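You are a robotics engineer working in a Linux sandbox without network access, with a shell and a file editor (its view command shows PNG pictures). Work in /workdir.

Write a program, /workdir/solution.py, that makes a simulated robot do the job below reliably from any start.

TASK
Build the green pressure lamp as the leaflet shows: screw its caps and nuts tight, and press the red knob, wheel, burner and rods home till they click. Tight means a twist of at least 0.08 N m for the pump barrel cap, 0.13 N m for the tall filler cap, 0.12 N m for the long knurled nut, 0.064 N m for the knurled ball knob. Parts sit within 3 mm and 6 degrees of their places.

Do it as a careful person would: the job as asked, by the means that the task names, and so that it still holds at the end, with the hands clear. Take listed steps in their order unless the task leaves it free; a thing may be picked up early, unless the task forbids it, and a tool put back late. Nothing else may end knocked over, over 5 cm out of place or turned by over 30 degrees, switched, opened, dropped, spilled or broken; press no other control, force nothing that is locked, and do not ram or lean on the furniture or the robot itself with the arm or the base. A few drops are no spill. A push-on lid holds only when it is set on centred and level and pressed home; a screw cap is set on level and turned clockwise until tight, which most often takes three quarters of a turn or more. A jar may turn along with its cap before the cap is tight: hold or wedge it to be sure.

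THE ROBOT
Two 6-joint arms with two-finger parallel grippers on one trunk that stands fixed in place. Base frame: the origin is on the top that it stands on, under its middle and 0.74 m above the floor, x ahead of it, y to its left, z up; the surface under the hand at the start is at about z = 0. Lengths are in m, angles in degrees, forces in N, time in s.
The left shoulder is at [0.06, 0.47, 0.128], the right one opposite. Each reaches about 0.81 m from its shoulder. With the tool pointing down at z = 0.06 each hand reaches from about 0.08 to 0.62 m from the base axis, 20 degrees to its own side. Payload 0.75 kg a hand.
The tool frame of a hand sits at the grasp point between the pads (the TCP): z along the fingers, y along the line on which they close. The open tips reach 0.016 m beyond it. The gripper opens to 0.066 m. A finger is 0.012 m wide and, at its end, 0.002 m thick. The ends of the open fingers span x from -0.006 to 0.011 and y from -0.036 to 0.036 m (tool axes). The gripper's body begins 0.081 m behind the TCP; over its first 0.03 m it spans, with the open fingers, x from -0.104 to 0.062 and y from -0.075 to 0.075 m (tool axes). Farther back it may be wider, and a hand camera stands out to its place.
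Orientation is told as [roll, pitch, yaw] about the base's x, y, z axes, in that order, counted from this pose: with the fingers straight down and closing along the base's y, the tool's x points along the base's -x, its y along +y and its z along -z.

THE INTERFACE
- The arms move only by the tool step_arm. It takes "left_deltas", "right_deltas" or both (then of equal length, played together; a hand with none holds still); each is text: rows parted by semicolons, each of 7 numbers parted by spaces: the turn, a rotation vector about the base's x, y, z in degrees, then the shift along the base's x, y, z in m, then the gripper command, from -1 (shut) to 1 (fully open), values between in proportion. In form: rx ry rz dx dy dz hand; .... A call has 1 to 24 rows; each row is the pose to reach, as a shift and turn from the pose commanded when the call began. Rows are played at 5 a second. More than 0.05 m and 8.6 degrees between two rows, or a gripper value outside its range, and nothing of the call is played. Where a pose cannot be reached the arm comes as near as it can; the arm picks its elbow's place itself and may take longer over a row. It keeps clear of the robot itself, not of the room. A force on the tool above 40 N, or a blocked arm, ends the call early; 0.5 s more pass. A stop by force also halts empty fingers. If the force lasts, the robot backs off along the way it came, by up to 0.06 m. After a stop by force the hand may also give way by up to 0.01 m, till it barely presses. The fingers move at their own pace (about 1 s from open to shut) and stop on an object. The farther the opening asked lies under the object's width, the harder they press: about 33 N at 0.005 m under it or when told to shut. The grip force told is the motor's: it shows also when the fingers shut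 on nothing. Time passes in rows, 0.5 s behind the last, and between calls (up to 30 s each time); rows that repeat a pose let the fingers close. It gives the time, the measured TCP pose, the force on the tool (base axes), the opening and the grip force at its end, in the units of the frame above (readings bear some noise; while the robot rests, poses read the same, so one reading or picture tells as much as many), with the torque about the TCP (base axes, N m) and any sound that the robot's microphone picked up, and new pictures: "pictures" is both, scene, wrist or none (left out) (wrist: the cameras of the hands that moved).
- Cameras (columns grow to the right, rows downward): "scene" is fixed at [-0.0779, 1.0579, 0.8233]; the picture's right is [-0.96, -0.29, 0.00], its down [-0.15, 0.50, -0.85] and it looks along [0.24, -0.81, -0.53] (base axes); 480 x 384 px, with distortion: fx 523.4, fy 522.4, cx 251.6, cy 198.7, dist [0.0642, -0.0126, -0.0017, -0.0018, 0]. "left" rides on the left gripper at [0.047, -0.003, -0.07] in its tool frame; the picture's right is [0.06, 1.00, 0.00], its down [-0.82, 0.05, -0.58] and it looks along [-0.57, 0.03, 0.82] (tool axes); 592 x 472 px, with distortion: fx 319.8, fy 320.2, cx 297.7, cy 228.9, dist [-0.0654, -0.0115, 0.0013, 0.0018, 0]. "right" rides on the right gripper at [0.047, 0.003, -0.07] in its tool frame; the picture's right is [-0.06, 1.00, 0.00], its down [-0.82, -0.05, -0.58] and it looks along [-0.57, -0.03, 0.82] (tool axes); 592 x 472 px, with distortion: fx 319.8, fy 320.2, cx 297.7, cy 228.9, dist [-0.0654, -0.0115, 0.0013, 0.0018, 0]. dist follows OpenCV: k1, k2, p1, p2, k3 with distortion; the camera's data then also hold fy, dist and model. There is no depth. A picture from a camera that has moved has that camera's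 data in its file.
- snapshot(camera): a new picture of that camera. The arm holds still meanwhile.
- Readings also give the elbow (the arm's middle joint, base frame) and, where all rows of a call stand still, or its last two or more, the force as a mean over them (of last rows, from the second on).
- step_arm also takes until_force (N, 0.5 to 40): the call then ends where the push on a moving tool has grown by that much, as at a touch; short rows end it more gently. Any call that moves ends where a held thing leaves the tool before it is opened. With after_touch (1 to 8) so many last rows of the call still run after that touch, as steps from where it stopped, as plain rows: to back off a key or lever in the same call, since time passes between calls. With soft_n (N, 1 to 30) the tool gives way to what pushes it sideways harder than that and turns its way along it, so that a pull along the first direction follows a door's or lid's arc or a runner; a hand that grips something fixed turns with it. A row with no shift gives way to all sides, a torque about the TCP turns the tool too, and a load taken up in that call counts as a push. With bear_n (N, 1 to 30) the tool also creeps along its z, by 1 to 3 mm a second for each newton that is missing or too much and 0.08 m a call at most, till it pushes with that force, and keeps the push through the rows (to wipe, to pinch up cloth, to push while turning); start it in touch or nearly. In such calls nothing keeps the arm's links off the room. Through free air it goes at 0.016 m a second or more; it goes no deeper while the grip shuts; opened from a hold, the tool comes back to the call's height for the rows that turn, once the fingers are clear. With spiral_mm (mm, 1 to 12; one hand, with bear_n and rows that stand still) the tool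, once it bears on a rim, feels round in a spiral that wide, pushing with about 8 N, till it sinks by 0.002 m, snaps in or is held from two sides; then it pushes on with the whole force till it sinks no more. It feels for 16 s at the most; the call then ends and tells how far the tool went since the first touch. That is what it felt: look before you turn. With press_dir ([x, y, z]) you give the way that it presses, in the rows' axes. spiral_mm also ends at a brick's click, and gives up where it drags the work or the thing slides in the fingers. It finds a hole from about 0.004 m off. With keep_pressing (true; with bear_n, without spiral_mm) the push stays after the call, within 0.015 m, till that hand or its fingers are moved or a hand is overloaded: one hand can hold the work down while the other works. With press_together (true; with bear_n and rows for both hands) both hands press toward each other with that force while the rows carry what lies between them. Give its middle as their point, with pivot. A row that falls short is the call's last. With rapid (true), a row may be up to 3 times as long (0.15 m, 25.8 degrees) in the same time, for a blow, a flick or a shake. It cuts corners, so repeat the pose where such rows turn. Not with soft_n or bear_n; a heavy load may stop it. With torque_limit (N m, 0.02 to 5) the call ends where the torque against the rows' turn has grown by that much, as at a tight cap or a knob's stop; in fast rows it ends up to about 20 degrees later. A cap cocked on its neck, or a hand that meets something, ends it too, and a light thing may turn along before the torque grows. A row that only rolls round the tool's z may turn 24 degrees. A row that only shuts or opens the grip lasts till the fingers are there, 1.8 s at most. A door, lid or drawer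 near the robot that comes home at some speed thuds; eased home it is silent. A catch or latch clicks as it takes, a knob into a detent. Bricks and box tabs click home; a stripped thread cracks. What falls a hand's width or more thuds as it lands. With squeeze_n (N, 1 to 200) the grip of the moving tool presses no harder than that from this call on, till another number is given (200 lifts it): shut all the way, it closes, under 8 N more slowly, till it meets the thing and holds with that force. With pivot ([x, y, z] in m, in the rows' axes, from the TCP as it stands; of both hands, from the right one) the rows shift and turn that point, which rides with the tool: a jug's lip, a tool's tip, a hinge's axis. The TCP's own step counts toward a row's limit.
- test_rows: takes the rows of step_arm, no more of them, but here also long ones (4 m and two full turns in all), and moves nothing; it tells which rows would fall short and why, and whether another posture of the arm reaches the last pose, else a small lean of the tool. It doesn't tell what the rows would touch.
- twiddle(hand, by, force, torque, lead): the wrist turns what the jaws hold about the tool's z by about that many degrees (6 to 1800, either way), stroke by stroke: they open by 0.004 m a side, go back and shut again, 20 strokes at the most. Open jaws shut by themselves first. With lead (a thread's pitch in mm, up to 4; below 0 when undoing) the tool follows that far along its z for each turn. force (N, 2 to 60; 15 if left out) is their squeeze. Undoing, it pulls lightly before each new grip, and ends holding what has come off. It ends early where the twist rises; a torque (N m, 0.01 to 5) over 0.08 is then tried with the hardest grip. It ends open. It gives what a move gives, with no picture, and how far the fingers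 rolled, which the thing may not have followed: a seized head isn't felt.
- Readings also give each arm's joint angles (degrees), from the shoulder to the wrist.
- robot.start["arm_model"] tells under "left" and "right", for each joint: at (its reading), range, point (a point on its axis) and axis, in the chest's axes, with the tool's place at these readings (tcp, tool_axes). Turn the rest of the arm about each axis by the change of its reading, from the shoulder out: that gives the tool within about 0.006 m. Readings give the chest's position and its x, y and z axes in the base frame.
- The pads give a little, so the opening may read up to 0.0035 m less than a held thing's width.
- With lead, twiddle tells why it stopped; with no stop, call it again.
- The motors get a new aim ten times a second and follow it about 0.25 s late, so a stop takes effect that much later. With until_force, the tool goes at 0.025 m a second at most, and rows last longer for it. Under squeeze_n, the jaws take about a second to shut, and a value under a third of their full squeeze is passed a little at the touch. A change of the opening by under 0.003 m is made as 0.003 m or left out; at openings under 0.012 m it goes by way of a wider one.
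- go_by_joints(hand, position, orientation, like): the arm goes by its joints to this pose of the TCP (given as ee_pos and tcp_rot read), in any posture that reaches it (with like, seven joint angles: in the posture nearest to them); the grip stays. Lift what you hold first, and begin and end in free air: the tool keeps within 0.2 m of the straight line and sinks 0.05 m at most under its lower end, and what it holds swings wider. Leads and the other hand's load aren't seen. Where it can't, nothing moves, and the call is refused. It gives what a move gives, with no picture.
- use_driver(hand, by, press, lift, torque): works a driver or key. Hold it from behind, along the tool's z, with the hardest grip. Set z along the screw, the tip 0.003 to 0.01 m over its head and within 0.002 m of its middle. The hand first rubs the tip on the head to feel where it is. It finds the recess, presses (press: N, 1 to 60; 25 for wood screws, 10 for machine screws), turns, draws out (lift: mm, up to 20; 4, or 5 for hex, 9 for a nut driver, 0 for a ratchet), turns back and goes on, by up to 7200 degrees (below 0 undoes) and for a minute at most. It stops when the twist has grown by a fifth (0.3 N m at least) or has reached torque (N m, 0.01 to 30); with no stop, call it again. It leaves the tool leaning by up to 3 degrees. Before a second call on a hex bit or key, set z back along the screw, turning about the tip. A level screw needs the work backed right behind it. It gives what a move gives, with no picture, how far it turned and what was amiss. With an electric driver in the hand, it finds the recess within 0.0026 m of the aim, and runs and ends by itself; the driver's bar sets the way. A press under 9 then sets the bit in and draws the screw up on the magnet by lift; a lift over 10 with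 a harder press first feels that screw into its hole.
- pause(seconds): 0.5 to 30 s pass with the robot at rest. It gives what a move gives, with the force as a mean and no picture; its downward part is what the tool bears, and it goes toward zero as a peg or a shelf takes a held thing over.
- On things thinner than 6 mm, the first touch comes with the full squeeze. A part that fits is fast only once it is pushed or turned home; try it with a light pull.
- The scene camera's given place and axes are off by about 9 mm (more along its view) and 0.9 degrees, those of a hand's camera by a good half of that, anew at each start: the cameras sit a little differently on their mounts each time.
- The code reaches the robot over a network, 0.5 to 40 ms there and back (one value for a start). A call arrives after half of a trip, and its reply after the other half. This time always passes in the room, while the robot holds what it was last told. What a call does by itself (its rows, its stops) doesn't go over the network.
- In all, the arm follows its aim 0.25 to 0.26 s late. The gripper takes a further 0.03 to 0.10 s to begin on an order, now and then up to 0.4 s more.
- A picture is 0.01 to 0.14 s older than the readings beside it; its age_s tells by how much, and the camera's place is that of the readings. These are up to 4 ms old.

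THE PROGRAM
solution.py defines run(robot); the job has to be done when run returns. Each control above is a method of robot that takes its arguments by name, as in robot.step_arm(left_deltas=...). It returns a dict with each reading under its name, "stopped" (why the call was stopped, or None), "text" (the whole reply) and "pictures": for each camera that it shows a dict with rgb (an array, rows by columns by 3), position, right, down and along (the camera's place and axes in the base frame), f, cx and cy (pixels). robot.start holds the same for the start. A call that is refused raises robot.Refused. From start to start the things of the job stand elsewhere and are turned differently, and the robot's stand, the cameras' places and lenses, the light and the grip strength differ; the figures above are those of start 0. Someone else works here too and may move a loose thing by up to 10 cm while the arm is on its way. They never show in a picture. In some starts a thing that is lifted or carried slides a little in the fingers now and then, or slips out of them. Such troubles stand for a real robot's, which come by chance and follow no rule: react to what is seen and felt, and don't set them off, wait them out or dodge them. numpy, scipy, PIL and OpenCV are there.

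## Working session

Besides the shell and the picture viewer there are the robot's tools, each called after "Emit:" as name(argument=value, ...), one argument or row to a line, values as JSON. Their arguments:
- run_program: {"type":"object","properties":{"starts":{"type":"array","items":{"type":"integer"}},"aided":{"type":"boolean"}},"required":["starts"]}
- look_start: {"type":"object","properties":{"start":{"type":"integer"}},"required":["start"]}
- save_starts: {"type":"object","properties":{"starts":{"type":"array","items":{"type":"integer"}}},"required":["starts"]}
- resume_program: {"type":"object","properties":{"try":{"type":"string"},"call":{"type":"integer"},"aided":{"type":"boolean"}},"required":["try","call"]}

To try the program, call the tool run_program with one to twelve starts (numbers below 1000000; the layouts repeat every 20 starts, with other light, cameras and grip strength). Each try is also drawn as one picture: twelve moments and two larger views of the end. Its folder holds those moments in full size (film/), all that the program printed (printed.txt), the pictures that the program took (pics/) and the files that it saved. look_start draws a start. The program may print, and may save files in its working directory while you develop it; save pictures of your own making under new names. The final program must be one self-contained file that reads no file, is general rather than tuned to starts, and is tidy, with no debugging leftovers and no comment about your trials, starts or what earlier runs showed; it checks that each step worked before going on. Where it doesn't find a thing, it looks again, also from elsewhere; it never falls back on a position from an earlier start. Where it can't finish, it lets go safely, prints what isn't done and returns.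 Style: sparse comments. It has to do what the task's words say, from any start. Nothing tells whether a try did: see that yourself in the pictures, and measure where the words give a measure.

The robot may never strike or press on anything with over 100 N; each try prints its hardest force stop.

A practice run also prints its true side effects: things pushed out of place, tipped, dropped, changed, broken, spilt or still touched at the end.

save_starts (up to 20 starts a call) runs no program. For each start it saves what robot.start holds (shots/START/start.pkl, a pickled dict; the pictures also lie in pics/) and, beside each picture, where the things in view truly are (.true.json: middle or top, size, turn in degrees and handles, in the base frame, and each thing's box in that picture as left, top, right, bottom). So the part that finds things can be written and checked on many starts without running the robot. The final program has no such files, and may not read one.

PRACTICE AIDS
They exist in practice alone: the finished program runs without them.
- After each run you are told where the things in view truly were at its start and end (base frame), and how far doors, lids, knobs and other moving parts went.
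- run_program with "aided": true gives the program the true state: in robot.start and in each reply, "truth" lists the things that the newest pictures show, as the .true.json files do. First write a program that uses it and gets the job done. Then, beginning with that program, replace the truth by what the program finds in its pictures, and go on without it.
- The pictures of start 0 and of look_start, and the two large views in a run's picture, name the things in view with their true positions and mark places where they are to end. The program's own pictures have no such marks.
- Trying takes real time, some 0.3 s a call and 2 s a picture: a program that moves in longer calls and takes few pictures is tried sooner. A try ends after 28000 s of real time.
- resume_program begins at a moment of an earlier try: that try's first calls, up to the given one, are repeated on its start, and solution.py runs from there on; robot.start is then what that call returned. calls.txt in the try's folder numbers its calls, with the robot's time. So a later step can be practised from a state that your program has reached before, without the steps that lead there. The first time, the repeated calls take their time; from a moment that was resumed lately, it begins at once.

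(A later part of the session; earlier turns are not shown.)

```bash
cd /workdir/dev; cat p0_head.py p4_arm.py pb_job.py
```

```text
"""Builds the green pressure lamp with two arms, guided by their hand cameras."""
import contextlib
import copy
import itertools
import re

import cv2
import numpy as np
from scipy.linalg import block_diag
from scipy.spatial import ConvexHull, cKDTree
from scipy.spatial.transform import Rotation

cv2.setNumThreads(1)
MM = 1e-3
DEG = np.pi / 180
X, Y, Z = np.eye(3)
norm = np.linalg.norm


class Trouble(Exception):
    """A step went wrong; it may be tried again."""


# ---------------------------------------------------------------- poses (4 x 4, metres and radians)

def rot(v):
    return cv2.Rodrigues(np.asarray(v, float))[0]


def rotvec(R):
    return Rotation.from_matrix(R).as_rotvec()


def frame(t=(0, 0, 0), R=None):
    T = np.eye(4)
    T[:3, 3] = t
    if R is not None:
        T[:3, :3] = R
    return T


def spot(x, y, z, yaw=0.0):
    """A level pose, from millimetres and degrees."""
    return frame(np.array([x, y, z]) * MM, rot(Z * yaw * DEG))


def inv(T):
    return frame(-T[:3, :3].T @ T[:3, 3], T[:3, :3].T)


def apply(T, P):
    return np.asarray(P) @ T[:3, :3].T + T[:3, 3]


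def nudge(T, d):
    """T shifted by d[:3] and turned about its own origin by d[3:], in the outer axes."""
    return frame(T[:3, 3] + d[:3], rot(d[3:]) @ T[:3, :3])


def gap(A, B):
    """The nudge that takes B to A."""
    return np.r_[A[:3, 3] - B[:3, 3], rotvec(A[:3, :3] @ B[:3, :3].T)]


def shifted(T, v):
    return frame(T[:3, 3] + v, T[:3, :3])


def unit(v):
    return v / np.maximum(norm(v, axis=-1, keepdims=True), 1e-12)


def heading(angle):
    return np.array([np.cos(angle), np.sin(angle), 0.0])


def swing(a, b):
    """The shortest rotation from direction a to direction b."""
    c = np.cross(a, b)
    return rot(unit(c) * np.arctan2(norm(c), a @ b))


def wrap(a, period=2 * np.pi):
    return (a + period / 2) % period - period / 2


def lever(p):
    """Turns a nudge about the point p into the same nudge about the origin."""
    L = np.eye(6)
    L[:3, 3:] = np.cross(np.eye(3), p)
    return L


def carry(T):
    """Turns a nudge in the frame T, about its origin, into one in the outer frame."""
    return lever(T[:3, 3]) @ np.kron(np.eye(2), T[:3, :3])


def spread(shift, turn):
    """A covariance, from deviations in millimetres and degrees."""
    return np.diag(np.r_[np.ones(3) * shift * MM, np.ones(3) * turn * DEG] ** 2)



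# ---------------------------------------------------------------- arms (in axes at the shoulder)

UPPER, KINK, FORE, TOOL = np.hypot(0.0595, 0.3), np.arctan2(0.0595, 0.3), 0.3, 0.1998
LIMITS = np.array([(-74, -45, 28, -140, 20, -166), (74, 66, 168, 140, 121, 166)]) * DEG
OPEN, HARD = 0.066, 200


def spins(axis, a):
    K = np.cross(np.eye(3), axis)
    return np.eye(3) + np.sin(a)[..., None, None] * K + (1 - np.cos(a))[..., None, None] * (K @ K)


def frames(t, R):
    T = np.zeros(np.broadcast_shapes(t.shape[:-1], R.shape[:-2]) + (4, 4))
    T[..., :3, :3], T[..., :3, 3], T[..., 3, 3] = R, t, 1
    return T


def chain(Q):
    """The tool's poses at the joint angles Q, with the joints' points and axes."""
    R, p, points, axes = np.eye(3), np.zeros(Q.shape[:-1] + (3,)), [], []
    links = [(0, 0, 0), (0.0595, 0, 0.3), (0, 0, FORE), (0, 0, 0), (0, 0, 0), (0, 0, TOOL)]
    for j, (axis, link) in enumerate(zip((Z, Y, Y, Z, Y, Z), links)):
        R = R @ spins(axis, Q[..., j])
        points.append(p)
        axes.append(R @ axis)
        p = p + R @ link
    return frames(p, R), np.stack(points, -2), np.stack(axes, -2)


def jacobian(q):
    T, points, axes = chain(q)
    return T, np.c_[np.cross(axes, T[:3, 3] - points), axes].T


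def angles(T):
    """The joint angles for tool poses, elbow up and wrist bent down; NaN out of reach."""
    w = T[..., :3, 3] - TOOL * T[..., :3, 2]
    far, slope = norm(w, axis=-1), np.arctan2(np.hypot(w[..., 0], w[..., 1]), w[..., 2])
    with np.errstate(invalid='ignore'):
        upper = slope - np.arccos((UPPER ** 2 + far ** 2 - FORE ** 2) / (2 * UPPER * far)) - KINK
        fore = slope + np.arccos((FORE ** 2 + far ** 2 - UPPER ** 2) / (2 * FORE * far))
    waist = np.arctan2(w[..., 1], w[..., 0])
    M = spins(Y, -fore) @ spins(Z, -waist) @ T[..., :3, :3]
    return np.stack([waist, upper, fore - upper, np.arctan2(M[..., 1, 2], M[..., 0, 2]),
                     np.arccos(M[..., 2, 2].clip(-1, 1)), np.arctan2(M[..., 2, 1], -M[..., 2, 0])], -1)


def loads(Q):
    """The lever of the hand's weight about each joint."""
    T, points, axes = chain(Q)
    return -np.cross(axes, (T[..., :3, 3] - 0.11 * T[..., :3, 2])[..., None, :] - points)[..., 2]


def read_pose(position, rpy):
    return frame(position, Rotation.from_euler('xyz', rpy, degrees=True).as_matrix() @ np.diag([-1.0, 1, -1]))


class Arm:
    """One arm: its readings, what has been learnt of their errors, and its commands."""

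    BASE, ZERO, SAG, MOUNT, DRIFT = (slice(k, k + 6) for k in range(0, 30, 6))
    WANDER = spread(0.35, 0.1)
    UNKNOWN = block_diag(spread([6, 3, 2], 0.4), np.diag([0.1, 0.8, 0.8, 3, 3, 3.5]) ** 2 * DEG ** 2,
                         np.diag([0.01, 0.6, 1.2, 2, 2, 0.01]) ** 2 * DEG ** 2, spread([6, 6, 9], 0.6), WANDER)

    def __init__(self, world, side, start):
        self.world, self.side, self.slot = world, side, None
        self.shoulder = np.array(start['arm_model'][side]['point'][1]) + np.round(start['chest position'], 3)
        self.signs = np.array([-1, 1, 1, -1, 1, -1]) if side == 'left' else np.ones(6)
        self.errors, self.wood = np.zeros(30), (4.78, 0.235, -0.415)
        self.q = self.other = None
        self.hand, self.held, self.sure = 1.0, None, False
        self.slack = self.idle = np.zeros(6)
        self.friction = np.array([(0, 0, 0.14, 0), (0, -2.7, 0.3, 1.8), (-0.35, 0, 0.5, 0),
                                  (0, -3, 0.13, 0), (-0.1, 0, 0.22, 0), (0, 0, 0.2, 0)]) * DEG
        self.doubt = np.array([np.diag([0.1, 0.3, 0.08, 0.3]), np.diag([0.3, 1, 0.3, 0.7]), np.diag([0.4, 0.5, 0.2, 0.3]),
                               *[np.diag([0.1, 1, 0.08, 0.3])] * 3]) ** 2 * DEG ** 2
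        self.fingers = [Thing('finger', FINGERS[k], parent=self) for k in (-1, 1)]
        self.body, self.forearm = Thing('hand', HAND, parent=self), Thing('forearm', FOREARM)
        self.read(start)
        self.command = chain(self.q + self.lag(self.q)[0])[0]
        camera = start['pictures'][side]
        self.mount = inv(read_pose(start[side + '_ee_pos'], start[side + '_tcp_rot'])) @ frame(
            camera['position'], np.array([camera['right'], camera['down'], camera['along']]).T)
        self.mount[:3, :3] = rot(rotvec(self.mount[:3, :3]))

    def read(self, reply):
        q = np.array(reply[self.side + '_joint angles'])[[0, 1, 3, 4, 5, 6]] * self.signs * DEG
        self.reading = shifted(read_pose(reply[self.side + '_ee_pos'], reply[self.side + '_tcp_rot']), -self.shoulder)
        T, J = jacobian(q)
        weight = np.r_[np.full(3, 1 / (0.07 * MM)), np.full(3, 1 / (0.04 * DEG))]
        J, e = J * weight[:, None], gap(self.reading, T) * weight
        q = q + np.linalg.solve(J.T @ J + np.eye(6) / (0.04 * DEG) ** 2, J.T @ e)
        self.travel = 0 if self.q is None else norm(q - self.q)
        self.q, self.opening = q, reply[self.side + '_opening']
        self.force, self.moment = (np.array(reply[self.side + key]) for key in ('_force', '_moment'))
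        for thing, k in zip(self.fingers, (-1, 1)):
            thing.local = frame(k * Y * self.opening / 2)
        self.correct(self.errors, 0)

    def state(self):
        return self.errors

    def correct(self, state, d):
        self.errors = e = state + d
        self.base = nudge(frame(self.shoulder), e[self.BASE])
        self.load = loads(self.q)
        T, self.J = jacobian(self.q + e[self.ZERO] + e[self.SAG] * self.load)
        self.T = nudge(self.base @ T, e[self.DRIFT])

    def sway(self, n):
        A, L = np.zeros((6, n)), lever(self.T[:3, 3])
        J = L @ np.kron(np.eye(2), self.base[:3, :3]) @ self.J
        A[:, self.slot] = np.c_[lever(self.base[:3, 3]), J, J * self.load, np.zeros((6, 6)), L]
        return A

    def camera(self):
        return self.T @ nudge(self.mount, self.errors[self.MOUNT])

    def camera_sway(self, n):
        A = self.sway(n)
        A[:, self.slot][:, self.MOUNT] = carry(self.T) @ lever(self.mount[:3, 3])
        return A

    def posed(self, Q):
        """The tool's true poses and the joints' points at the readings Q."""
        T, points, _ = chain(Q + self.errors[self.ZERO] + self.errors[self.SAG] * loads(Q))
        return self.base @ T, apply(self.base, points)

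    def bulk(self, q, opening):
        """The fingers, hand and forearm at a posture, as things that hide others."""
        T, joints = self.posed(q)
        fingers = [thing.at(T @ frame(k * Y * opening / 2)) for thing, k in zip(self.fingers, (-1, 1))]
        return [*fingers, self.body.at(T), self.forearm.at(frame(joints[2], swing(Z, unit(joints[3] - joints[2]))))]

    def solve(self, T):
        """The readings at which the tool truly has the poses T."""
        drift = self.errors[self.DRIFT]
        Q = angles(inv(self.base) @ frames(T[..., :3, 3] - drift[:3], rot(-drift[3:]) @ T[..., :3, :3]))
        Q = Q - self.errors[self.ZERO]
        return Q - self.errors[self.SAG] * loads(Q - self.errors[self.SAG] * loads(Q))

    def lag(self, Q):
        """How far the joints hang behind their command, and how far friction holds them either way."""
        g = loads(Q)
        a, b, c, d = self.friction.T
        return a + b * g, np.maximum(c + d * np.abs(g), 0.05 * DEG)

    def surplus(self):
        """How far the command leads the joints beyond their lag and friction."""
        middle, play = self.lag(self.q)
        return np.nan_to_num(angles(self.command) - self.q - middle - self.slack * play)

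    def learn(self, ways):
        lead = np.nan_to_num(angles(self.command) - self.q)
        for j in np.flatnonzero(ways):
            h = np.array([1, self.load[j], ways[j], ways[j] * abs(self.load[j])])
            gain = self.doubt[j] @ h / (h @ self.doubt[j] @ h + (0.25 * DEG) ** 2)
            self.friction[j] += gain * np.clip(lead[j] - h @ self.friction[j], -0.7 * DEG, 0.7 * DEG)
            self.doubt[j] -= np.outer(gain, h @ self.doubt[j])

    def send(self, poses, **options):
        """Commands the poses, one a row or more. Returns whether the arm was let through."""
        poses = self.split(poses)
        for k in range(0, len(poses), 24):
            steps = [gap(T, self.command) for T in poses[k:k + 24]]
            rows = ['%.3f %.3f %.3f %.5f %.5f %.5f %.4f' % (*d[3:] / DEG, *d[:3], self.hand) for d in steps]
            reply = self.world.call('step_arm', **{self.side + '_deltas': '; '.join(rows)}, **options)
            self.command = poses[k:k + 24][-1]
            if reply['stopped'] or 'out of reach' in reply['text']:
                self.command, self.sure, self.slack, self.idle = self.reading, False, np.zeros(6), np.zeros(6)
                return False
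        return True

    def grip(self, opening, **options):
        self.hand = 2 * np.clip(opening / OPEN, 0, 1) - 1
        self.send([self.command], **options)

    def follow(self, Q, stride=30 * MM, learn=False, pace=6.5 * DEG, **options):
        """Follows a joint path that begins where the arm is, leading each joint by its lag."""
        T = chain(Q)[0]
        turn = np.arccos(np.clip((np.einsum('nij,nij->n', T[1:, :3, :3], T[:-1, :3, :3]) - 1) / 2, -1, 1))
        cost = np.maximum(norm(np.diff(T[:, :3, 3], axis=0), axis=1) / stride, turn / pace)
        cost = np.r_[0, np.cumsum(np.maximum(cost, np.abs(np.diff(Q, axis=0)).max(1) / (9 * DEG)))]
        n = max(1, int(np.ceil(cost[-1])))
        marks = np.linspace(0, cost[-1], n + 1)
        if n > 2:
            marks = np.r_[0, marks[1] / 3, marks[1:-1], marks[-1] - marks[1] / 3, marks[-1]]
        Q = np.array([np.interp(marks, cost, column) for column in Q.T]).T
        middle, play = self.lag(Q)
        slack, stuck, run, bias, aims = self.slack, Q[0], np.zeros(6), self.surplus(), []
        for k in range(1, len(Q)):
            moved = np.abs(Q[k] - stuck) > 0.04 * DEG
            way = np.where(moved, np.sign(Q[k] - stuck), slack)
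            run = np.where(way == slack, run, 0) + (Q[k] - stuck) * moved
            slack, stuck = way, np.where(moved, Q[k], stuck)
            aims.append(Q[k] + middle[k] + slack * play[k] + bias * np.exp(-(norm(Q[k] - Q[0]) / 0.25) ** 2))
        if not self.send(chain(np.array(aims))[0], **options):
            return False
        self.slack = slack
        if learn and self.sure and norm(Q[-1] - Q[0]) > 0.25:
            self.learn(np.where(np.abs(run) > 1.5 * DEG, slack, 0))
        return True

    def split(self, poses):
        """Puts in rows wherever a step would be too long."""
        out, last = [], self.command
        for T in poses:
            d = gap(T, last)
            rolls = norm(d[:3]) + norm(np.cross(d[3:], last[:3, 2])) < 1e-6
            n = int(max(norm(d[:3]) / 0.049, norm(d[3:]) / ((23 if rolls else 8.5) * DEG))) + 1
            out += [nudge(last, d * (k + 1) / n) for k in range(n)]
            last = T
        return out

    def anchor(self):
        """Makes the commanded pose known, by giving one outright."""
        q = self.q + self.lag(self.q)[0]
        T = shifted(chain(q)[0], self.shoulder)
        rpy = Rotation.from_matrix(T[:3, :3] @ np.diag([-1.0, 1, -1])).as_euler('xyz', degrees=True)
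        try:
            self.world.call('go_by_joints', hand=self.side, position=T[:3, 3].tolist(), orientation=rpy.tolist(),
                            like=np.insert(q * self.signs / DEG, 2, 0).tolist())
        except self.world.robot.Refused:
            return
        self.command, self.sure, self.slack, self.idle = chain(q)[0], True, np.zeros(6), np.zeros(6)


# ---------------------------------------------------------------- the job

TRIES = 10


def free_hand(arm, step):
    """Gets the hand out of whatever it was at. What it holds is put down at a station, or else right where it is."""
    world, part, grip = arm.world, arm.held, step.grip
    relax(arm)
    if part is not None and grip.holds(arm):
        try:
            line(arm, shifted(arm.T, (unthread(world, step) + 1 * MM) * Z), 8 * MM)
            return move(world, step, choose(world, step, direct=False))
        except Trouble:
            if arm.held is not None and grip.holds(arm):
                lower(arm, shifted(arm.T, -arm.T[2, 3] * Z), PAD)
                release(arm, grip, world.board)
    if arm.held is not None:
        arm.held = None
        world.lose(part)
    if arm.hand < -0.99:
        arm.grip(arm.opening + 6 * MM)
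    if Room(arm).margins(arm.q[None], arm.opening)[0] < 0.7 * WIDE:
        withdraw(arm)


def set_in(world, step):
    """Takes the part a stage nearer to its place; returns whether it rests there."""
    if step.name not in world.things:
        seek(world, step)
    part = world.things[step.name]
    if part.parent not in world.arms:
        if not part.firm or (part.parent is None and (part.T[2, 2] < 0.9 or part.name == 'ball')):
            inspect(world, part)
        if step.rests(world):
            return True
    move(world, step, choose(world, step))
    part.firm = part.firm and (step.rests(world) or part.parent is world.board)
    return part.firm and step.rests(world)


def advance(world, step):
    """Does the next thing for this part; returns whether the part is done."""
    if step.ledge and world.clicked() and step.name in world.things:
        world.fixed.add(step.name)
    if step.name not in world.fixed and not set_in(world, step):
        return False
    step.settle(world, step.deeper)
    if step.ledge and (world.popped() if step.twist else not world.clicked()):
        press(world, step)
    if step.twist:
        screw(world, step)
    step.settle(world, 0)
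    return True


def build_in(world, step):
    world.sounds.clear()
    world.setbacks = 0
    for _ in range(TRIES):
        try:
            if advance(world, step):
                return True
        except world.troubles as trouble:
            print(f'{step.name}: {trouble}')
            say('TROUBLE', trouble, '' if isinstance(trouble, Trouble) else traceback.format_exc())  #D
            world.setbacks += 1
            world.kit[step.name].firm = False
            for arm in sorted(world.arms, key=lambda arm: arm.held is None):
                with contextlib.suppress(*world.troubles):
                    free_hand(arm, step)
    return False


def run(robot):
    world, todo = World(robot), list(STEPS)
    try:
        survey(world)
        while todo and build_in(world, todo[0]):
            todo.pop(0)
    except world.troubles as trouble:
        print(trouble)
    for arm in world.arms:
        with contextlib.suppress(*world.troubles):
            park(arm)
    print('Not done: ' + ', '.join(step.name for step in todo) if todo else 'The lamp is built.')
```

```bash
cd /workdir/dev; cat p7_plan.py p8_survey.py; cat dbg.py
```

```text
# ---------------------------------------------------------------- planning

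LEAFLET = np.array([(0.255 + 0.65 * z, y, z) for y in np.arange(-0.2, 0.221, 0.03) for z in np.arange(0, 0.25, 0.03)])
HAND_CLOUD = np.vstack([hull.cloud(15 * MM) for hull in HAND])
STRAIN = np.array([1.0, 1.0, 0.8, 0.5, 0.4, 0.25])
REST = np.array([-20, -15, 75, 0, 105, 0]) * DEG
WIDE = 15 * MM


def floor(P):
    """The height of the board, of the table, or of the clutter that may lie at the board's ends."""
    x, y = P[..., 0], np.abs(P[..., 1])
    return np.where(y > 0.45, 0.08, np.where((np.abs(x - 0.03) < 0.162) & (y < 0.413), BOARD_TOP * MM, 0))


def strain(Q):
    """How near the joints are to their limits, from 0 upward; infinite beyond them."""
    room = np.nan_to_num(np.minimum(Q - LIMITS[0], LIMITS[1] - Q), nan=-1)
    stretch = 5 * np.exp(-np.abs(Q[..., 2] - LIMITS[0, 2]) / (13 * DEG))
    return np.where(room.min(-1) > 0, np.exp(-np.abs(room) / (10 * DEG)).sum(-1) + stretch, np.inf)


def between(A, B, pitch=4 * MM):
    """Poses along the straight line from A to B."""
    d = gap(B, A)
    return np.array([nudge(A, d * s) for s in np.linspace(0, 1, 2 + int(max(norm(d[:3]), 0.1 * norm(d[3:])) / pitch))])


class Room:
    """What one arm has to keep clear of, as points with radii."""

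    def __init__(self, arm, skip=(), close=(), postures=()):
        """The things in close may be come near to; postures are those that the other arm is going to take."""
        self.arm, other, world = arm, arm.other, arm.world
        foot = apply(arm.base, -arm.shoulder)
        groups = [(LEAFLET, 0.02), (np.linspace(foot, foot + 0.7 * Z, 24), 0.055)]
        groups += [(apply(a.base, np.linspace(-0.1 * Z, 0 * Z, 6)), 0.082) for a in (arm, other)]
        groups += [(apply(t.T, t.cloud), 0) for t in world.things.values() if t not in (*skip, *close, arm.held)]
        groups += [(apply(step.place.pose(world), world.kit[step.name].cloud), 0) for step in STEPS
                   if step.name in world.last_seen and step.name not in world.things]
        for q in [other.q] * (other not in skip) + [q for q in postures if np.isfinite(q).all()]:
            T, joints = other.posed(q)
            groups += [(apply(T, HAND_CLOUD), 0.01), *[(apply(T @ t.local, t.cloud[::2]), 0.003) for t in other.fingers],
                       (np.linspace(joints[1:3], joints[2:4], 12).reshape(-1, 3), 0.055)]
        self.strict = sum(len(points) for points, _ in groups)
        groups += [(apply(t.T, t.cloud), 0) for t in close]
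        self.points = np.vstack([points for points, _ in groups]).astype(np.float32)
        self.radii = np.concatenate([np.full(len(points), radius) for points, radius in groups])
        self.tree = cKDTree(self.points)

    def margins(self, Q, opening, load=None):
        """How far the hand and its load (points in the tool's axes) stay clear at each posture."""
        margins = np.full(len(Q), -1.0)
        valid = np.flatnonzero(np.isfinite(strain(Q)))
        for k in np.array_split(valid, len(valid) // 24 + 1) if len(valid) else ():
            margins[k] = self.measure(*self.arm.posed(Q[k]), opening, load)
        return margins

    def measure(self, T, joints, opening, load):
        t, R = T[:, None, :3, 3], T[:, :3, :3]
        corners = np.vstack([h.corners for h in HAND] +
                            [h.corners + side * Y * opening / 2 for side in (-1, 1) for h in FINGERS[side]])
        corners = corners @ R.swapaxes(1, 2) + t
        out = corners[..., 2] - floor(corners)
        out[:, -32:] += 4 * MM * (out[:, -32:] > 1.2 * MM) * (self.strict < len(self.points))
        out = np.minimum(out.min(1), 0.04)
        out = np.minimum.reduce([out, joints[:, 2, 1] + 0.53, joints[:, 3, 2] - 0.07, 0.21 - joints[:, 3, 0]])
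        near = np.flatnonzero(((self.points > corners.min((0, 1)) - 0.08) & (self.points < corners.max((0, 1)) + 0.08)).all(1))
        local = (self.points[near] - t.astype(np.float32)) @ R.astype(np.float32)
        local[..., 1] = np.abs(local[..., 1])
        pose, k = np.nonzero((np.abs(local + np.float32([0.02, 0, 0.11])) < np.float32([0.15, 0.13, 0.17])).all(2))
        p, k = local[pose, k], near[k]
        far = np.minimum.reduce([(hull.planes[:, :3] @ (p - shift).T + hull.planes[:, 3:]).max(0) - spare
                                 for hulls, shift, spare in ((HAND, 0, 3 * MM), (FINGERS[1], Y * opening / 2, 0))
                                 for hull in hulls]) - self.radii[k]
        np.minimum.at(out, pose, far + 5 * MM * (k >= self.strict) * (far > 0.7 * MM))
        links = np.linspace(joints[:, 2], joints[:, 3], 6, axis=1)
        groups = [(links, 0.045)] + ([] if load is None else [(load @ R.swapaxes(1, 2) + t, 0)])
        for points, radius in groups:
            far, k = self.tree.query(points, distance_upper_bound=radius + 0.05)
            far = np.minimum(far - self.radii[k % len(self.radii)], points[..., 2] - floor(points))
            out = np.minimum(out, far.min(1) - radius)
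        return out

    def route(self, goal, opening):
        """A clear joint path from where the arm is: two random trees grow until they meet, then corners are cut."""
        arm = self.arm
        load = None if arm.held is None else apply(arm.held.local, arm.held.outline)
        ends = np.array([arm.q, goal]).clip(LIMITS[0] + 1e-3, LIMITS[1] - 1e-3)
        tight, tips = np.maximum(self.margins(ends, opening, load), -10 * MM), arm.posed(ends)[0][:, :3, 3]
        if not (np.abs(ends[1] - goal).max() < 3 * DEG and tight[1] > -1 * MM):
            raise Trouble(f'the {arm.side} arm has no room where it is to go')

        def leg(a, b):
            """The straight way from a toward b, as far as it is clear; near the ends it may be as tight as they are."""
            Q = np.linspace(a, b, 2 + int(norm((b - a) * [0.7, 0.7, 0.5, 0.3, 0.3, 0.12]) / 0.008))
            away = norm(arm.posed(Q)[0][:, None, :3, 3] - tips, axis=2)
            need = np.minimum((tight - 1.5 * MM + 0.25 * np.maximum(away - 2 * np.abs(tight), 0)).min(1), WIDE)
            for k in range(1, len(Q), 12):
                blocked = np.flatnonzero(self.margins(Q[k:k + 12], opening, load) < need[k:k + 12])
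                if len(blocked):
                    return Q[:max(k + blocked[0] - 1, 1)]
            return Q

        def grow(tree, target):
            branch = min(tree, key=lambda branch: norm((branch[-1] - target) * STRAIN))
            tree.append(np.r_[branch, leg(branch[-1], target)[1:]])
            return tree[-1][-1]

        trees = [[q[None]] for q in ends]
        for n, target in enumerate([ends[1], *self.samples(ends, 500)]):
            target = grow(trees[n % 2], target)
            if np.allclose(grow(trees[1 - n % 2], target), target):
                break
        else:
            raise Trouble(f'the {arm.side} arm finds no clear way')
        path = np.r_[trees[0][-1], trees[1][-1][-2::-1]]
        for _ in range(40 * (n > 0)):
            i, j = np.sort(RANDOM.integers(-5, len(path) + 5, 2).clip(0, len(path) - 1))
            cut = leg(path[i], path[j])
            if np.allclose(cut[-1], path[j]) and len(cut) <= j - i:
                path = np.r_[path[:i], cut, path[j + 1:]]
        return path

    def samples(self, ends, count):
        """Random postures between and round the ends, ever more widely strewn."""
        wild = np.linspace(0.4, 1.5, count)[:, None]
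        Q = ends[0] + RANDOM.uniform(-0.5, 1.5, (count, 1)).clip(0, 1) * (ends[1] - ends[0])
        T = self.arm.posed(Q)[0]
        T[:, :3, 3] += wild * (RANDOM.normal((0, 0, 0.1), 0.08, (count, 3)) - 0.05 * T[:, :3, 2])
        moved = self.arm.solve(T)
        Q = Q + wild * RANDOM.normal([0, -20, -5, 0, 0, 0], [20, 15, 15, 8, 15, 15], Q.shape) * DEG
        Q = np.where(np.isfinite(strain(moved))[:, None] & (RANDOM.random((count, 1)) < 0.7), moved, Q)
        return Q[np.isfinite(strain(Q))]


def travel(arm, goal, opening=None):
    """Goes to a posture through free air."""
    if opening is not None and opening < arm.opening - 5 * MM:
        arm.grip(opening)
    path = Room(arm).route(goal, max(arm.opening, opening or 0))
    path[0] = arm.q
    if opening is not None:
        arm.hand = 2 * opening / OPEN - 1
    if not arm.follow(path, 30 * MM if arm.held is None else 24 * MM, True):
        raise Trouble(f'the {arm.side} arm was stopped on its way')
    if Room(arm).margins(arm.q[None], arm.opening)[0] > 6 * MM:
        arm.anchor()


def park(arm):
    travel(arm, REST * [1 if arm.side == 'left' else -1, 1, 1, 1, 1, 1], OPEN)


def line(arm, goal, stride=15 * MM):
    """Moves the tool straight to a pose."""
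    Q = arm.solve(between(arm.T, goal))
    if not np.isfinite(Q).all() or np.abs(np.diff(Q, axis=0)).max() > 20 * DEG:
        raise Trouble(f'the {arm.side} arm cannot reach that far')
    if not arm.follow(Q - Q[0] + arm.q, stride):
        raise Trouble(f'the {arm.side} arm was stopped')
    arm.idle, arm.sure = arm.surplus(), False


def withdraw(arm):
    """Draws the open hand out from between the parts, upward or back along the fingers."""
    room, back, choices = Room(arm), -arm.T[:3, 2], []
    for way, length in itertools.product((Z, unit(Z + back), back), (0.03, 0.045, 0.06, 0.08)):
        goal = shifted(arm.T, way * length)
        margins = room.margins(arm.solve(between(arm.T, goal)), arm.opening)
        choices.append((min(margins[-1], WIDE) + 5 * min(margins.min() - margins[0], 0) - 0.03 * length, goal))
    line(arm, max(choices, key=lambda choice: choice[0])[1])


def creep(arm, goal, point):
    """One small move to the goal, minding most where a point of the tool gets to, and sparing joints that would
    have to turn back. Returns whether there was anything to gain."""
    weight = 1 / np.r_[0.15 * MM, 0.15 * MM, 0.5 * MM, 0.4 * DEG, 0.4 * DEG, 0.4 * DEG]
    e = weight * gap(goal @ frame(point), arm.T @ frame(point))
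    J = weight[:, None] * lever(-arm.T[:3, :3] @ point) @ np.kron(np.eye(2), arm.base[:3, :3]) @ arm.J
    least, best = e @ e - 3, None
    for free in np.array(list(itertools.product((0, 1), repeat=6))[1:]):
        dq = np.linalg.solve((J * free).T @ (J * free) + np.eye(6) / DEG ** 2, (J * free).T @ e)
        cost = norm(J @ dq - e) ** 2 + free @ ((np.sign(dq) != arm.slack) * [2, 30, 15, 2, 3, 1] + 0.2)
        if cost < least:
            least, best = cost, dq
    say('     creep', e / weight / np.r_[[MM] * 3, [DEG] * 3], None if best is None else best / DEG, arm.slack, arm.force)  #D
    if best is not None and not arm.follow(np.array([arm.q, arm.q + best]), 4 * MM):
        raise Trouble(f'the {arm.side} arm was stopped')
    return best is not None


def above(arm, goal, point):
    return apply(arm.T, point)[2] - apply(goal, point)[2]


def steer(arm, goal, point, steps=4, spare=1.2 * MM):
    """Creeps to the goal; the tool may stay under it by spare."""
    for _ in range(steps):
        height = above(arm, goal, point)
        if not creep(arm, shifted(goal, np.clip(height, -spare, 0) * Z), point):
            break


def lower(arm, goal, point):
    """Creeps down the upright line to the goal, or until the tool meets something; returns how far it fell short."""
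    calm = max(arm.force[2], 3.0)
    for k in range(60):
        height = above(arm, goal, point)
        stride = min(height, 2.5 * MM) if height < 9 * MM or k < 2 else min(height - 6.5 * MM, 10 * MM)
        if height < 0.7 * MM or not creep(arm, shifted(goal, (height - stride) * Z), point):
            break
        if height - above(arm, goal, point) > 0.7 * stride:
            calm = min(max(arm.force[2], 2.0), calm + 1.5)
        if arm.force[2] > calm + 6:
            break
    return above(arm, goal, point)


def sights(arm, target, distances, slopes):
    """Postures from which the camera sees the target clear of the fingers, with each one's line of sight."""
    grid = itertools.product(np.arange(0, 360, 15.0), slopes, (0, -35, 35, -70, 70, -110, 110), distances)
    way, slope, roll, far = (np.array(list(grid)) * [DEG, DEG, DEG, 1]).T
    V = spins(Z, way) @ spins(Y, np.pi / 2 + slope)
    R = V @ spins(Z, roll) @ rot(Y * 17 * DEG)
    Q = arm.solve(frames(target - far[:, None] * V[:, :, 2] - R @ arm.mount[:3, 3], R))
    k = np.isfinite(strain(Q))
    return Q[k], V[k, :, 2], far[k], roll[k]


def visit(arm, Q, cost, suits=None):
    """Goes to the cheapest of the postures Q that is clear and suits."""
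    room = Room(arm)
    order = np.argsort(cost + 0.6 * strain(Q) + 0.15 * norm((Q - arm.q) * STRAIN, axis=1))[:1200]
    for k in np.array_split(order, len(order) // 24 + 1):
        for i in k[room.margins(Q[k], OPEN) > WIDE + 8 * MM]:
            if suits is None or suits(i):
                return travel(arm, Q[i], OPEN)
    raise Trouble(f'the {arm.side} arm finds no place to look from')


def aim(arm, target, way, slope, far):
    """Points the camera at the target, as nearly as it can along that heading and slope (degrees)."""
    Q, lines, distance, roll = sights(arm, target, far * np.array([0.85, 1, 1.2]), slope + np.array([-24, -12, 0, 10]))
    wish = heading(way * DEG) * np.cos(slope * DEG) - Z * np.sin(slope * DEG)
    visit(arm, Q, 2 * norm(lines - wish, axis=1) + 2 * np.abs(distance / far - 1) + 0.3 * np.abs(roll))


# ---------------------------------------------------------------- looking round

SURVEY = [('left', (-30, 170), -30, 65), ('left', (0, 260), -80, 55), ('left', (-150, -40), -80, 55),
          ('right', (-140, -110), 70, 65), ('right', (-160, -240), 100, 70), ('right', (-20, -150), 100, 65),
          ('right', (40, -160), 30, 62), ('right', (110, -300), 0, 58), ('right', (-30, -320), 20, 70),
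          ('right', (-50, -320), -40, 60), ('right', (40, -350), -50, 65)]


def look(arm):
    """Takes a picture and places it by what stands firm."""
    view = arm.world.snap(arm)
    view.placed = arm.world.register(view)
    return view


def get_bearings(world):
    tank, views = world.put('tank', spot(0, 0, BOARD_TOP), spread([0.7, 0.7, 0.1], [0.1, 0.1, 1])), []
    for arm, side in ((world.left, 1), (world.right, -1)):
        for way, slope in ((-60, 55), (-40, 62), (-80, 50), (-55, 68)):
            aim(arm, np.array([0, 0.04 * side, 0.06]), way * side, slope, 0.3)
            view = world.snap(arm)
            any(world.fit([view], arm.fingers, 0.6, spread(0.3, 0.3)) > 0.6 for _ in range(3))
            before = world.save()
            lock(world, view, 100)
            if world.register(view, [world.board, tank], 0.47):
                views.append(view)
                arm.wood = view.wood
                break
            world.load(before)
        else:
            raise Trouble('the tank is not to be seen')
    return views


def survey(world):
    """Finds the board, both arms' errors and the parts."""
    views = get_bearings(world)
    for name, T in HOMES.items():
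        if name not in ZONES:
            world.put(name, T, spread([0.7, 0.7, 0.1], [0.5, 0.5, 1]))
    for side, at, way, slope in SURVEY:
        arm = getattr(world, side)
        aim(arm, np.r_[at, 15] * MM, way, slope, 0.3)
        views.append(look(arm))
    for _ in range(2):
        find(world, {name: zone for name, zone in ZONES.items() if name not in world.things}, views)


def by_nearness(world, point):
    return sorted(world.arms, key=lambda arm: norm(arm.base[:2, 3] - point[:2]))


def seek(world, step):
    """Looks for a part on the lamp if it was lost there, then under where it was seen last, and then ever farther off."""
    name, seat, views = step.name, step.place.pose(world), []
    last = world.last_seen.get(name, frame(np.r_[np.mean(ZONES.get(name, np.zeros((2, 2))), 0) * MM, 0]))
    start = last[:2, 3] / MM
    tiles = sorted(itertools.product((-220, -20, 110), range(-400, 401, 200)), key=lambda at: norm(at - start))
    stops = [(np.r_[start, 15], 130, [last]), *[(np.r_[at, 15], 110, []) for at in tiles]]
    if norm(start - seat[:2, 3] / MM) < 40:
        stops.insert(0, (apply(seat, world.kit[name].middle) / MM, 55,
                         [last, *[shifted(seat, h * Z) for h in np.arange(0, step.place.lift(world), 7 * MM)]]))
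    for at, half, likely in stops:
        for turn in (-50, 50, 0):
            for arm in by_nearness(world, at * MM):
                out = at * MM - arm.base[:3, 3]
                with contextlib.suppress(Trouble):
                    aim(arm, at * MM, np.arctan2(out[1], out[0]) / DEG + turn, 62 if at[2] < 50 else 45, 0.28)
                    views.append(look(arm))
                    break
        find(world, {name: np.minimum(at[:2] + [[-half], [half]], (200, 520))}, views[-6:], True, likely)
        with contextlib.suppress(Trouble):
            if name in world.things:
                return inspect(world, world.things[name])
    world.last_seen[name] = last
    raise Trouble(f'the {name} is nowhere to be seen')


def wide_hole(view, part, known, height):
    """The evidence that the nut's end at this height has the wide hole, not the narrow one; 0 where it is unseen."""
    P = apply(part.T, [r * MM * heading(a) + height * Z for r in (4.7, 8.2) for a in np.arange(12) * np.pi / 6])
    eye, uv = view.T[:3, 3], view.project(P)
    seen = view.within(uv) & (cast([part, *known, *view.hands], eye, unit(P - eye))[0] > norm(P - eye, axis=1) - 0.5 * MM)
    inner, outer = view.tones(view.sample(view.rgb, uv[None])[0])[:, 0].reshape(2, -1)
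    return (unit(eye - P[0]) @ part.T[:3, 2]) ** 2 * (ramp(outer - inner, 0.1, 0.6) * seen.reshape(2, -1).all(0)).mean()


def which_way(part, views, known):
    """Fits a part to the pictures, also end over end, and the ball every way round.
    Gives the best pose, its match and whether it is clearly the best."""
    R, middle = part.T[:3, :3], apply(part.T, part.middle)
    turns = attitudes(part, True) if part.name == 'ball' else [R, R @ rot(X * np.pi)][:2 - (part.name in LARGE)]
    ghosts = [part.at(frame(middle - R @ part.middle, R)) for R in turns]
    shares, counts = np.array([polish(ghost, views, known, spread(2, 5)) for ghost in ghosts]).T
    axes = np.array([ghost.T[:3, 2] for ghost in ghosts])
    merits = (shares - 0.3) * counts / max(counts.mean(), 1) + 0.03 * axes[:, 2]
    if part.name == 'nut':
        merits += [sum(wide_hole(view, ghost, known, 0) - wide_hole(view, ghost, known, 2 * part.middle[2])
                       for view in views) for ghost in ghosts]
    k = merits.argmax()
    lead = merits[k] - merits[axes @ axes[k] < 0.7].max(initial=-9)
    say('  inspect', part.name, shares[:2], counts[:2], merits[:2], 'best %.2f lead %.2f' % (shares[k], lead), pose(ghosts[k].T))  #D
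    return ghosts[k].T, shares.max(), lead >= {'nut': 0.5, 'ball': 0.06}.get(part.name, 0)


def inspect(world, part):
    """Looks closely at a part from two sides or more, and makes out which end is which."""
    views, axis, known = [], part.T[:3, 2], [t for t in world.things.values() if t is not part]
    points = apply(part.T, part.cloud)
    part.local = shifted(part.local, max((floor(points) - points[:, 2]).max(), 0) * Z)
    middle, outline = apply(part.T, part.middle), apply(part.T, part.outline)

    def suits(i):
        eye = middle - far[i] * lines[i]
        return (cast(known, eye, unit(outline - eye))[0] > norm(outline - eye, axis=1) - 2 * MM).mean() > clear

    for clear, arm in itertools.product((0.85, 0.85, 0.5, 0.1), by_nearness(world, middle)):
        Q, lines, far, roll = sights(arm, middle, np.array([0.13, 0.18, 0.24]) + part.sizes.max(), (28, 40, 52, 64))
        cost = 4 * np.abs(np.abs(lines @ axis) - 0.72) + 6 * far + 0.2 * np.abs(roll)
        for view in views:
            cost += 5 * np.maximum(lines @ unit(middle - view.T[:3, 3]) - 0.6, 0)
        with contextlib.suppress(Trouble):
            visit(arm, Q, cost, suits)
            views.append(look(arm))
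        T, share, certain = which_way(part, views, known)
        if len(views) > 1 and (certain or share < enough(part) - 0.08):
            break
    if share < enough(part) - 0.08:
        world.lose(part)
        raise Trouble(f'the {part.name} is not where it was')
    host = world.things['tank'] if middle[2] > 0.07 else world.board
    if len(part.shapes) == 1 and abs(T[2, 2]) < 0.9:
        T = T @ spot(0, 0, 0, np.arctan2(T[2, 1], T[2, 0]) / DEG)
    world.put(part.name, inv(host.T) @ T, spread(0.7, 1.5), host).firm = True
    if len(part.shapes) > 1:
        spin(views, part, 180)
# ---- development logging
import os, pickle, time, traceback, sys
np.set_printoptions(precision=2, suppress=True, linewidth=200)
START = int(os.getcwd().split('start')[-1]) if 'start' in os.getcwd() else -1
OUT, LOG = open('out.txt', 'w'), open('log.pkl', 'wb')
LIMIT = 1e9
class TimeUp(Exception): pass
class Rec:
    def __init__(s, robot):
        s.r, s.start, s.Refused, s.n, s.clock = robot, robot.start, robot.Refused, 0, 0
    def __getattr__(s, name):
        def f(**k):
            if s.clock > LIMIT: raise TimeUp()
            try: r = getattr(s.r, name)(**k)
            except s.Refused as e:
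                say('REFUSED', name, e); pickle.dump((name, k, str(e)), LOG); raise
            s.n += 1; s.clock = r.get('clock', s.clock); s.truth = r.get('truth')
            pickle.dump((name, k, {**r, 'pictures': {c: {a: b for a, b in p.items() if a != 'rgb'} for c, p in (r.get('pictures') or {}).items()}}), LOG); LOG.flush()
            extra = [l for l in r.get('text', '').split('\n') if l and not l.startswith(('clock', 'left', 'right', 'chest'))]
            if name != 'snapshot' and (extra or r.get('stopped')): say('   >>', name, r.get('stopped'), '|'.join(extra)[:400])
            return r
        return f
REC = None
def say(*a): print('%d/%.0f' % (REC.n, REC.clock) if REC else '', *a, file=OUT, flush=True)
KEY = {'pump cap': 'pump barrel cap', 'filler cap': 'tall filler cap', 'nut': 'long knurled nut', 'ball': 'knurled ball knob'}
NOW = None
def truly():
    return [(t['yaw'], t['centre'][2]) for t in getattr(REC, 'truth', None) or [] if t['name'] == KEY.get(NOW)] if REC and 'truth' in vars(REC) else ''
def pose(T): return '(%.1f %.1f %.1f|%.1f %.1f %.1f)' % (*T[:3, 3] / MM, *rotvec(T[:3, :3]) / DEG)
_fit = World.fit
def fit_logged(self, views, things, *a, **k):
    before = [t.T for t in things]; cam = views[0].arm.camera()
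    q = _fit(self, views, things, *a, **k)
    say('  fit', ''.join(v.arm.side[0] + str(v.n) for v in views), [t.name for t in things] if len(things) < 4 else len(things), '%.2f' % q, self.count, 'cam %.1f' % (norm(gap(cam, views[0].T)[:3]) / MM),
        ' '.join('%s %.1f' % (t.name, norm(gap(t.T, b)[:3]) / MM) for t, b in zip(things, before) if norm(gap(t.T, b)[:3]) > .5 * MM))
    note(self, views, things, q)
    return q
def note(self, views, things, q):
    for view in views: pickle.dump(('fit', view.n, dict(side=view.arm.side, T=view.arm.camera(), q=q, hand={a.side: (a.T, a.opening) for a in self.arms}, fitted=[t.name for t in things], things={n: t.T for n, t in self.things.items()})), LOG)
_track = track
def track(views, part, *a):
    r = _track(views, part, *a); note(views[0].arm.world, views, [part], r); return r
World.fit = fit_logged
_snap = World.snap
def snap_logged(self, arm):
    view = _snap(self, arm); view.n = REC.n; return view
World.snap = snap_logged
def wrap_run(f):
    def run(robot):
        global REC
        REC = Rec(robot); t0 = time.time()
        pickle.dump(('start', None, {**robot.start, 'pictures': {c: {a: b for a, b in p.items() if a != 'rgb'} for c, p in robot.start['pictures'].items()}}), LOG)
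        try: f(REC)
        except Exception: say(traceback.format_exc())
        say('END wall %.0f cpu %.0f' % (time.time() - t0, time.process_time())); LOG.flush()
    return run
def report(world):
    import json, glob
    NAMES={'leather-cupped plunger':'plunger','fuel strainer':'strainer','perforated collar':'collar','burner plate':'plate','brass heat baffle':'baffle','straight generator':'generator','clean glass globe':'globe','frame top ring':'ring','green enamel hood':'hood','pump barrel cap':'pump cap','red pump knob':'knob','tall filler cap':'filler cap','black valve handwheel':'wheel','long knurled nut':'nut','twin-mantle burner':'burner'}
    tr = {NAMES.get(t['name']): np.array(t['centre']) for f in glob.glob(f'/workdir/shots/{START%20}/pics/*.true.json') for t in json.load(open(f))['things']}
    org = np.r_[tr['plate'][:2] - [.11, .175], 0]
    say('SURVEY', ' '.join('%s:%s' % (n, 'MISSING' if n not in world.things else '%.0f' % (norm(apply(world.things[n].T, (world.things[n].cloud.max(0) + world.things[n].cloud.min(0)) / 2) - tr[n] + org) / MM) if n in tr else pose(world.things[n].T)) for n in ZONES))

import io, glob
class _P(pickle.Pickler):
    def persistent_id(s, o):
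        if isinstance(o, Rec): return 'robot'
        if isinstance(o, type) and globals().get(o.__name__) is o and o.__module__ == Rec.__module__: return o.__name__
class _U(pickle.Unpickler):
    def persistent_load(s, k): return REC if k == 'robot' else globals()[k]
def checkpoint(world, tag):
    data = dict(P=world.P, members=[m.side if isinstance(m, Arm) else m.name for m in world.members],
                arms={a.side: {k: v for k, v in vars(a).items() if k not in ('world', 'other', 'fingers', 'held', 'body', 'forearm', 'view')} for a in world.arms},
                things={n: (t.local, None if t.parent is None else t.parent.name, t.slot, t.firm) for n, t in world.kit.items()}, known=list(world.things))
    pickle.dump(data, open('ck_%.1f.pkl' % REC.clock, 'wb')); say('CHECKPOINT', tag)
def restore(robot):
    f = sorted(glob.glob('/workdir/runs/*_start%d/ck_%.1f.pkl' % (START, robot.start['clock'])))[-1]
    d = pickle.load(open(f, 'rb')); world = World.__new__(World)
    world.robot, world.P, world.sounds = robot, d['P'], []
    world.troubles, world.last_seen, world.fixed, world.setbacks = (Trouble, robot.Refused, ValueError), {}, set(), 0
    world.board = Thing('board', SHAPES['board'])
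    world.kit = {name: Thing(name, SHAPES[name.rstrip(' 1234')]) for name in ('tank', *PARTS)}
    for n, (local, parent, slot, firm) in d['things'].items():
        t = world.kit[n]; t.local, t.parent, t.slot, t.firm = local, world.kit.get(parent, world.board if parent == 'board' else None), slot, firm
    world.things = {n: world.kit.get(n, world.board) for n in d['known']}
    world.arms = [Arm.__new__(Arm), Arm.__new__(Arm)]; world.left, world.right = world.arms
    for a, side, o in zip(world.arms, ('left', 'right'), world.arms[::-1]):
        vars(a).update(d['arms'][side]); a.world, a.other, a.held = world, o, None
        a.fingers = [Thing('finger', FINGERS[k], frame(k * Y * a.opening / 2), parent=a) for k in (-1, 1)]
        a.body, a.forearm = Thing('hand', HAND, parent=a), Thing('forearm', FOREARM)
    for a in world.arms: world.snap(a)
    world.members = [getattr(world, n) if n in ('left', 'right') else world.kit[n] for n in d['members']]
    say('RESTORED', f); return world
def begin(robot):
    if robot.start['clock'] > 1: return restore(robot)
    world = World(robot); survey(world); report(world); checkpoint(world, 'survey'); return world
STEP = {s.name: s for s in STEPS}
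def do(world, names):
    global NOW
    for n in names:
        NOW = n; say('STEP', n); t0 = REC.clock
        ok = build_in(world, STEP[n])
        say('RESULT', n, ok, '%.0fs' % (REC.clock - t0), pose(world.things[n].local) if n in world.things else 'lost', world.sounds)
        if not any(a.held for a in world.arms): checkpoint(world, n)
        if not ok: return False
    return True
ALL = [s.name for s in STEPS]
```

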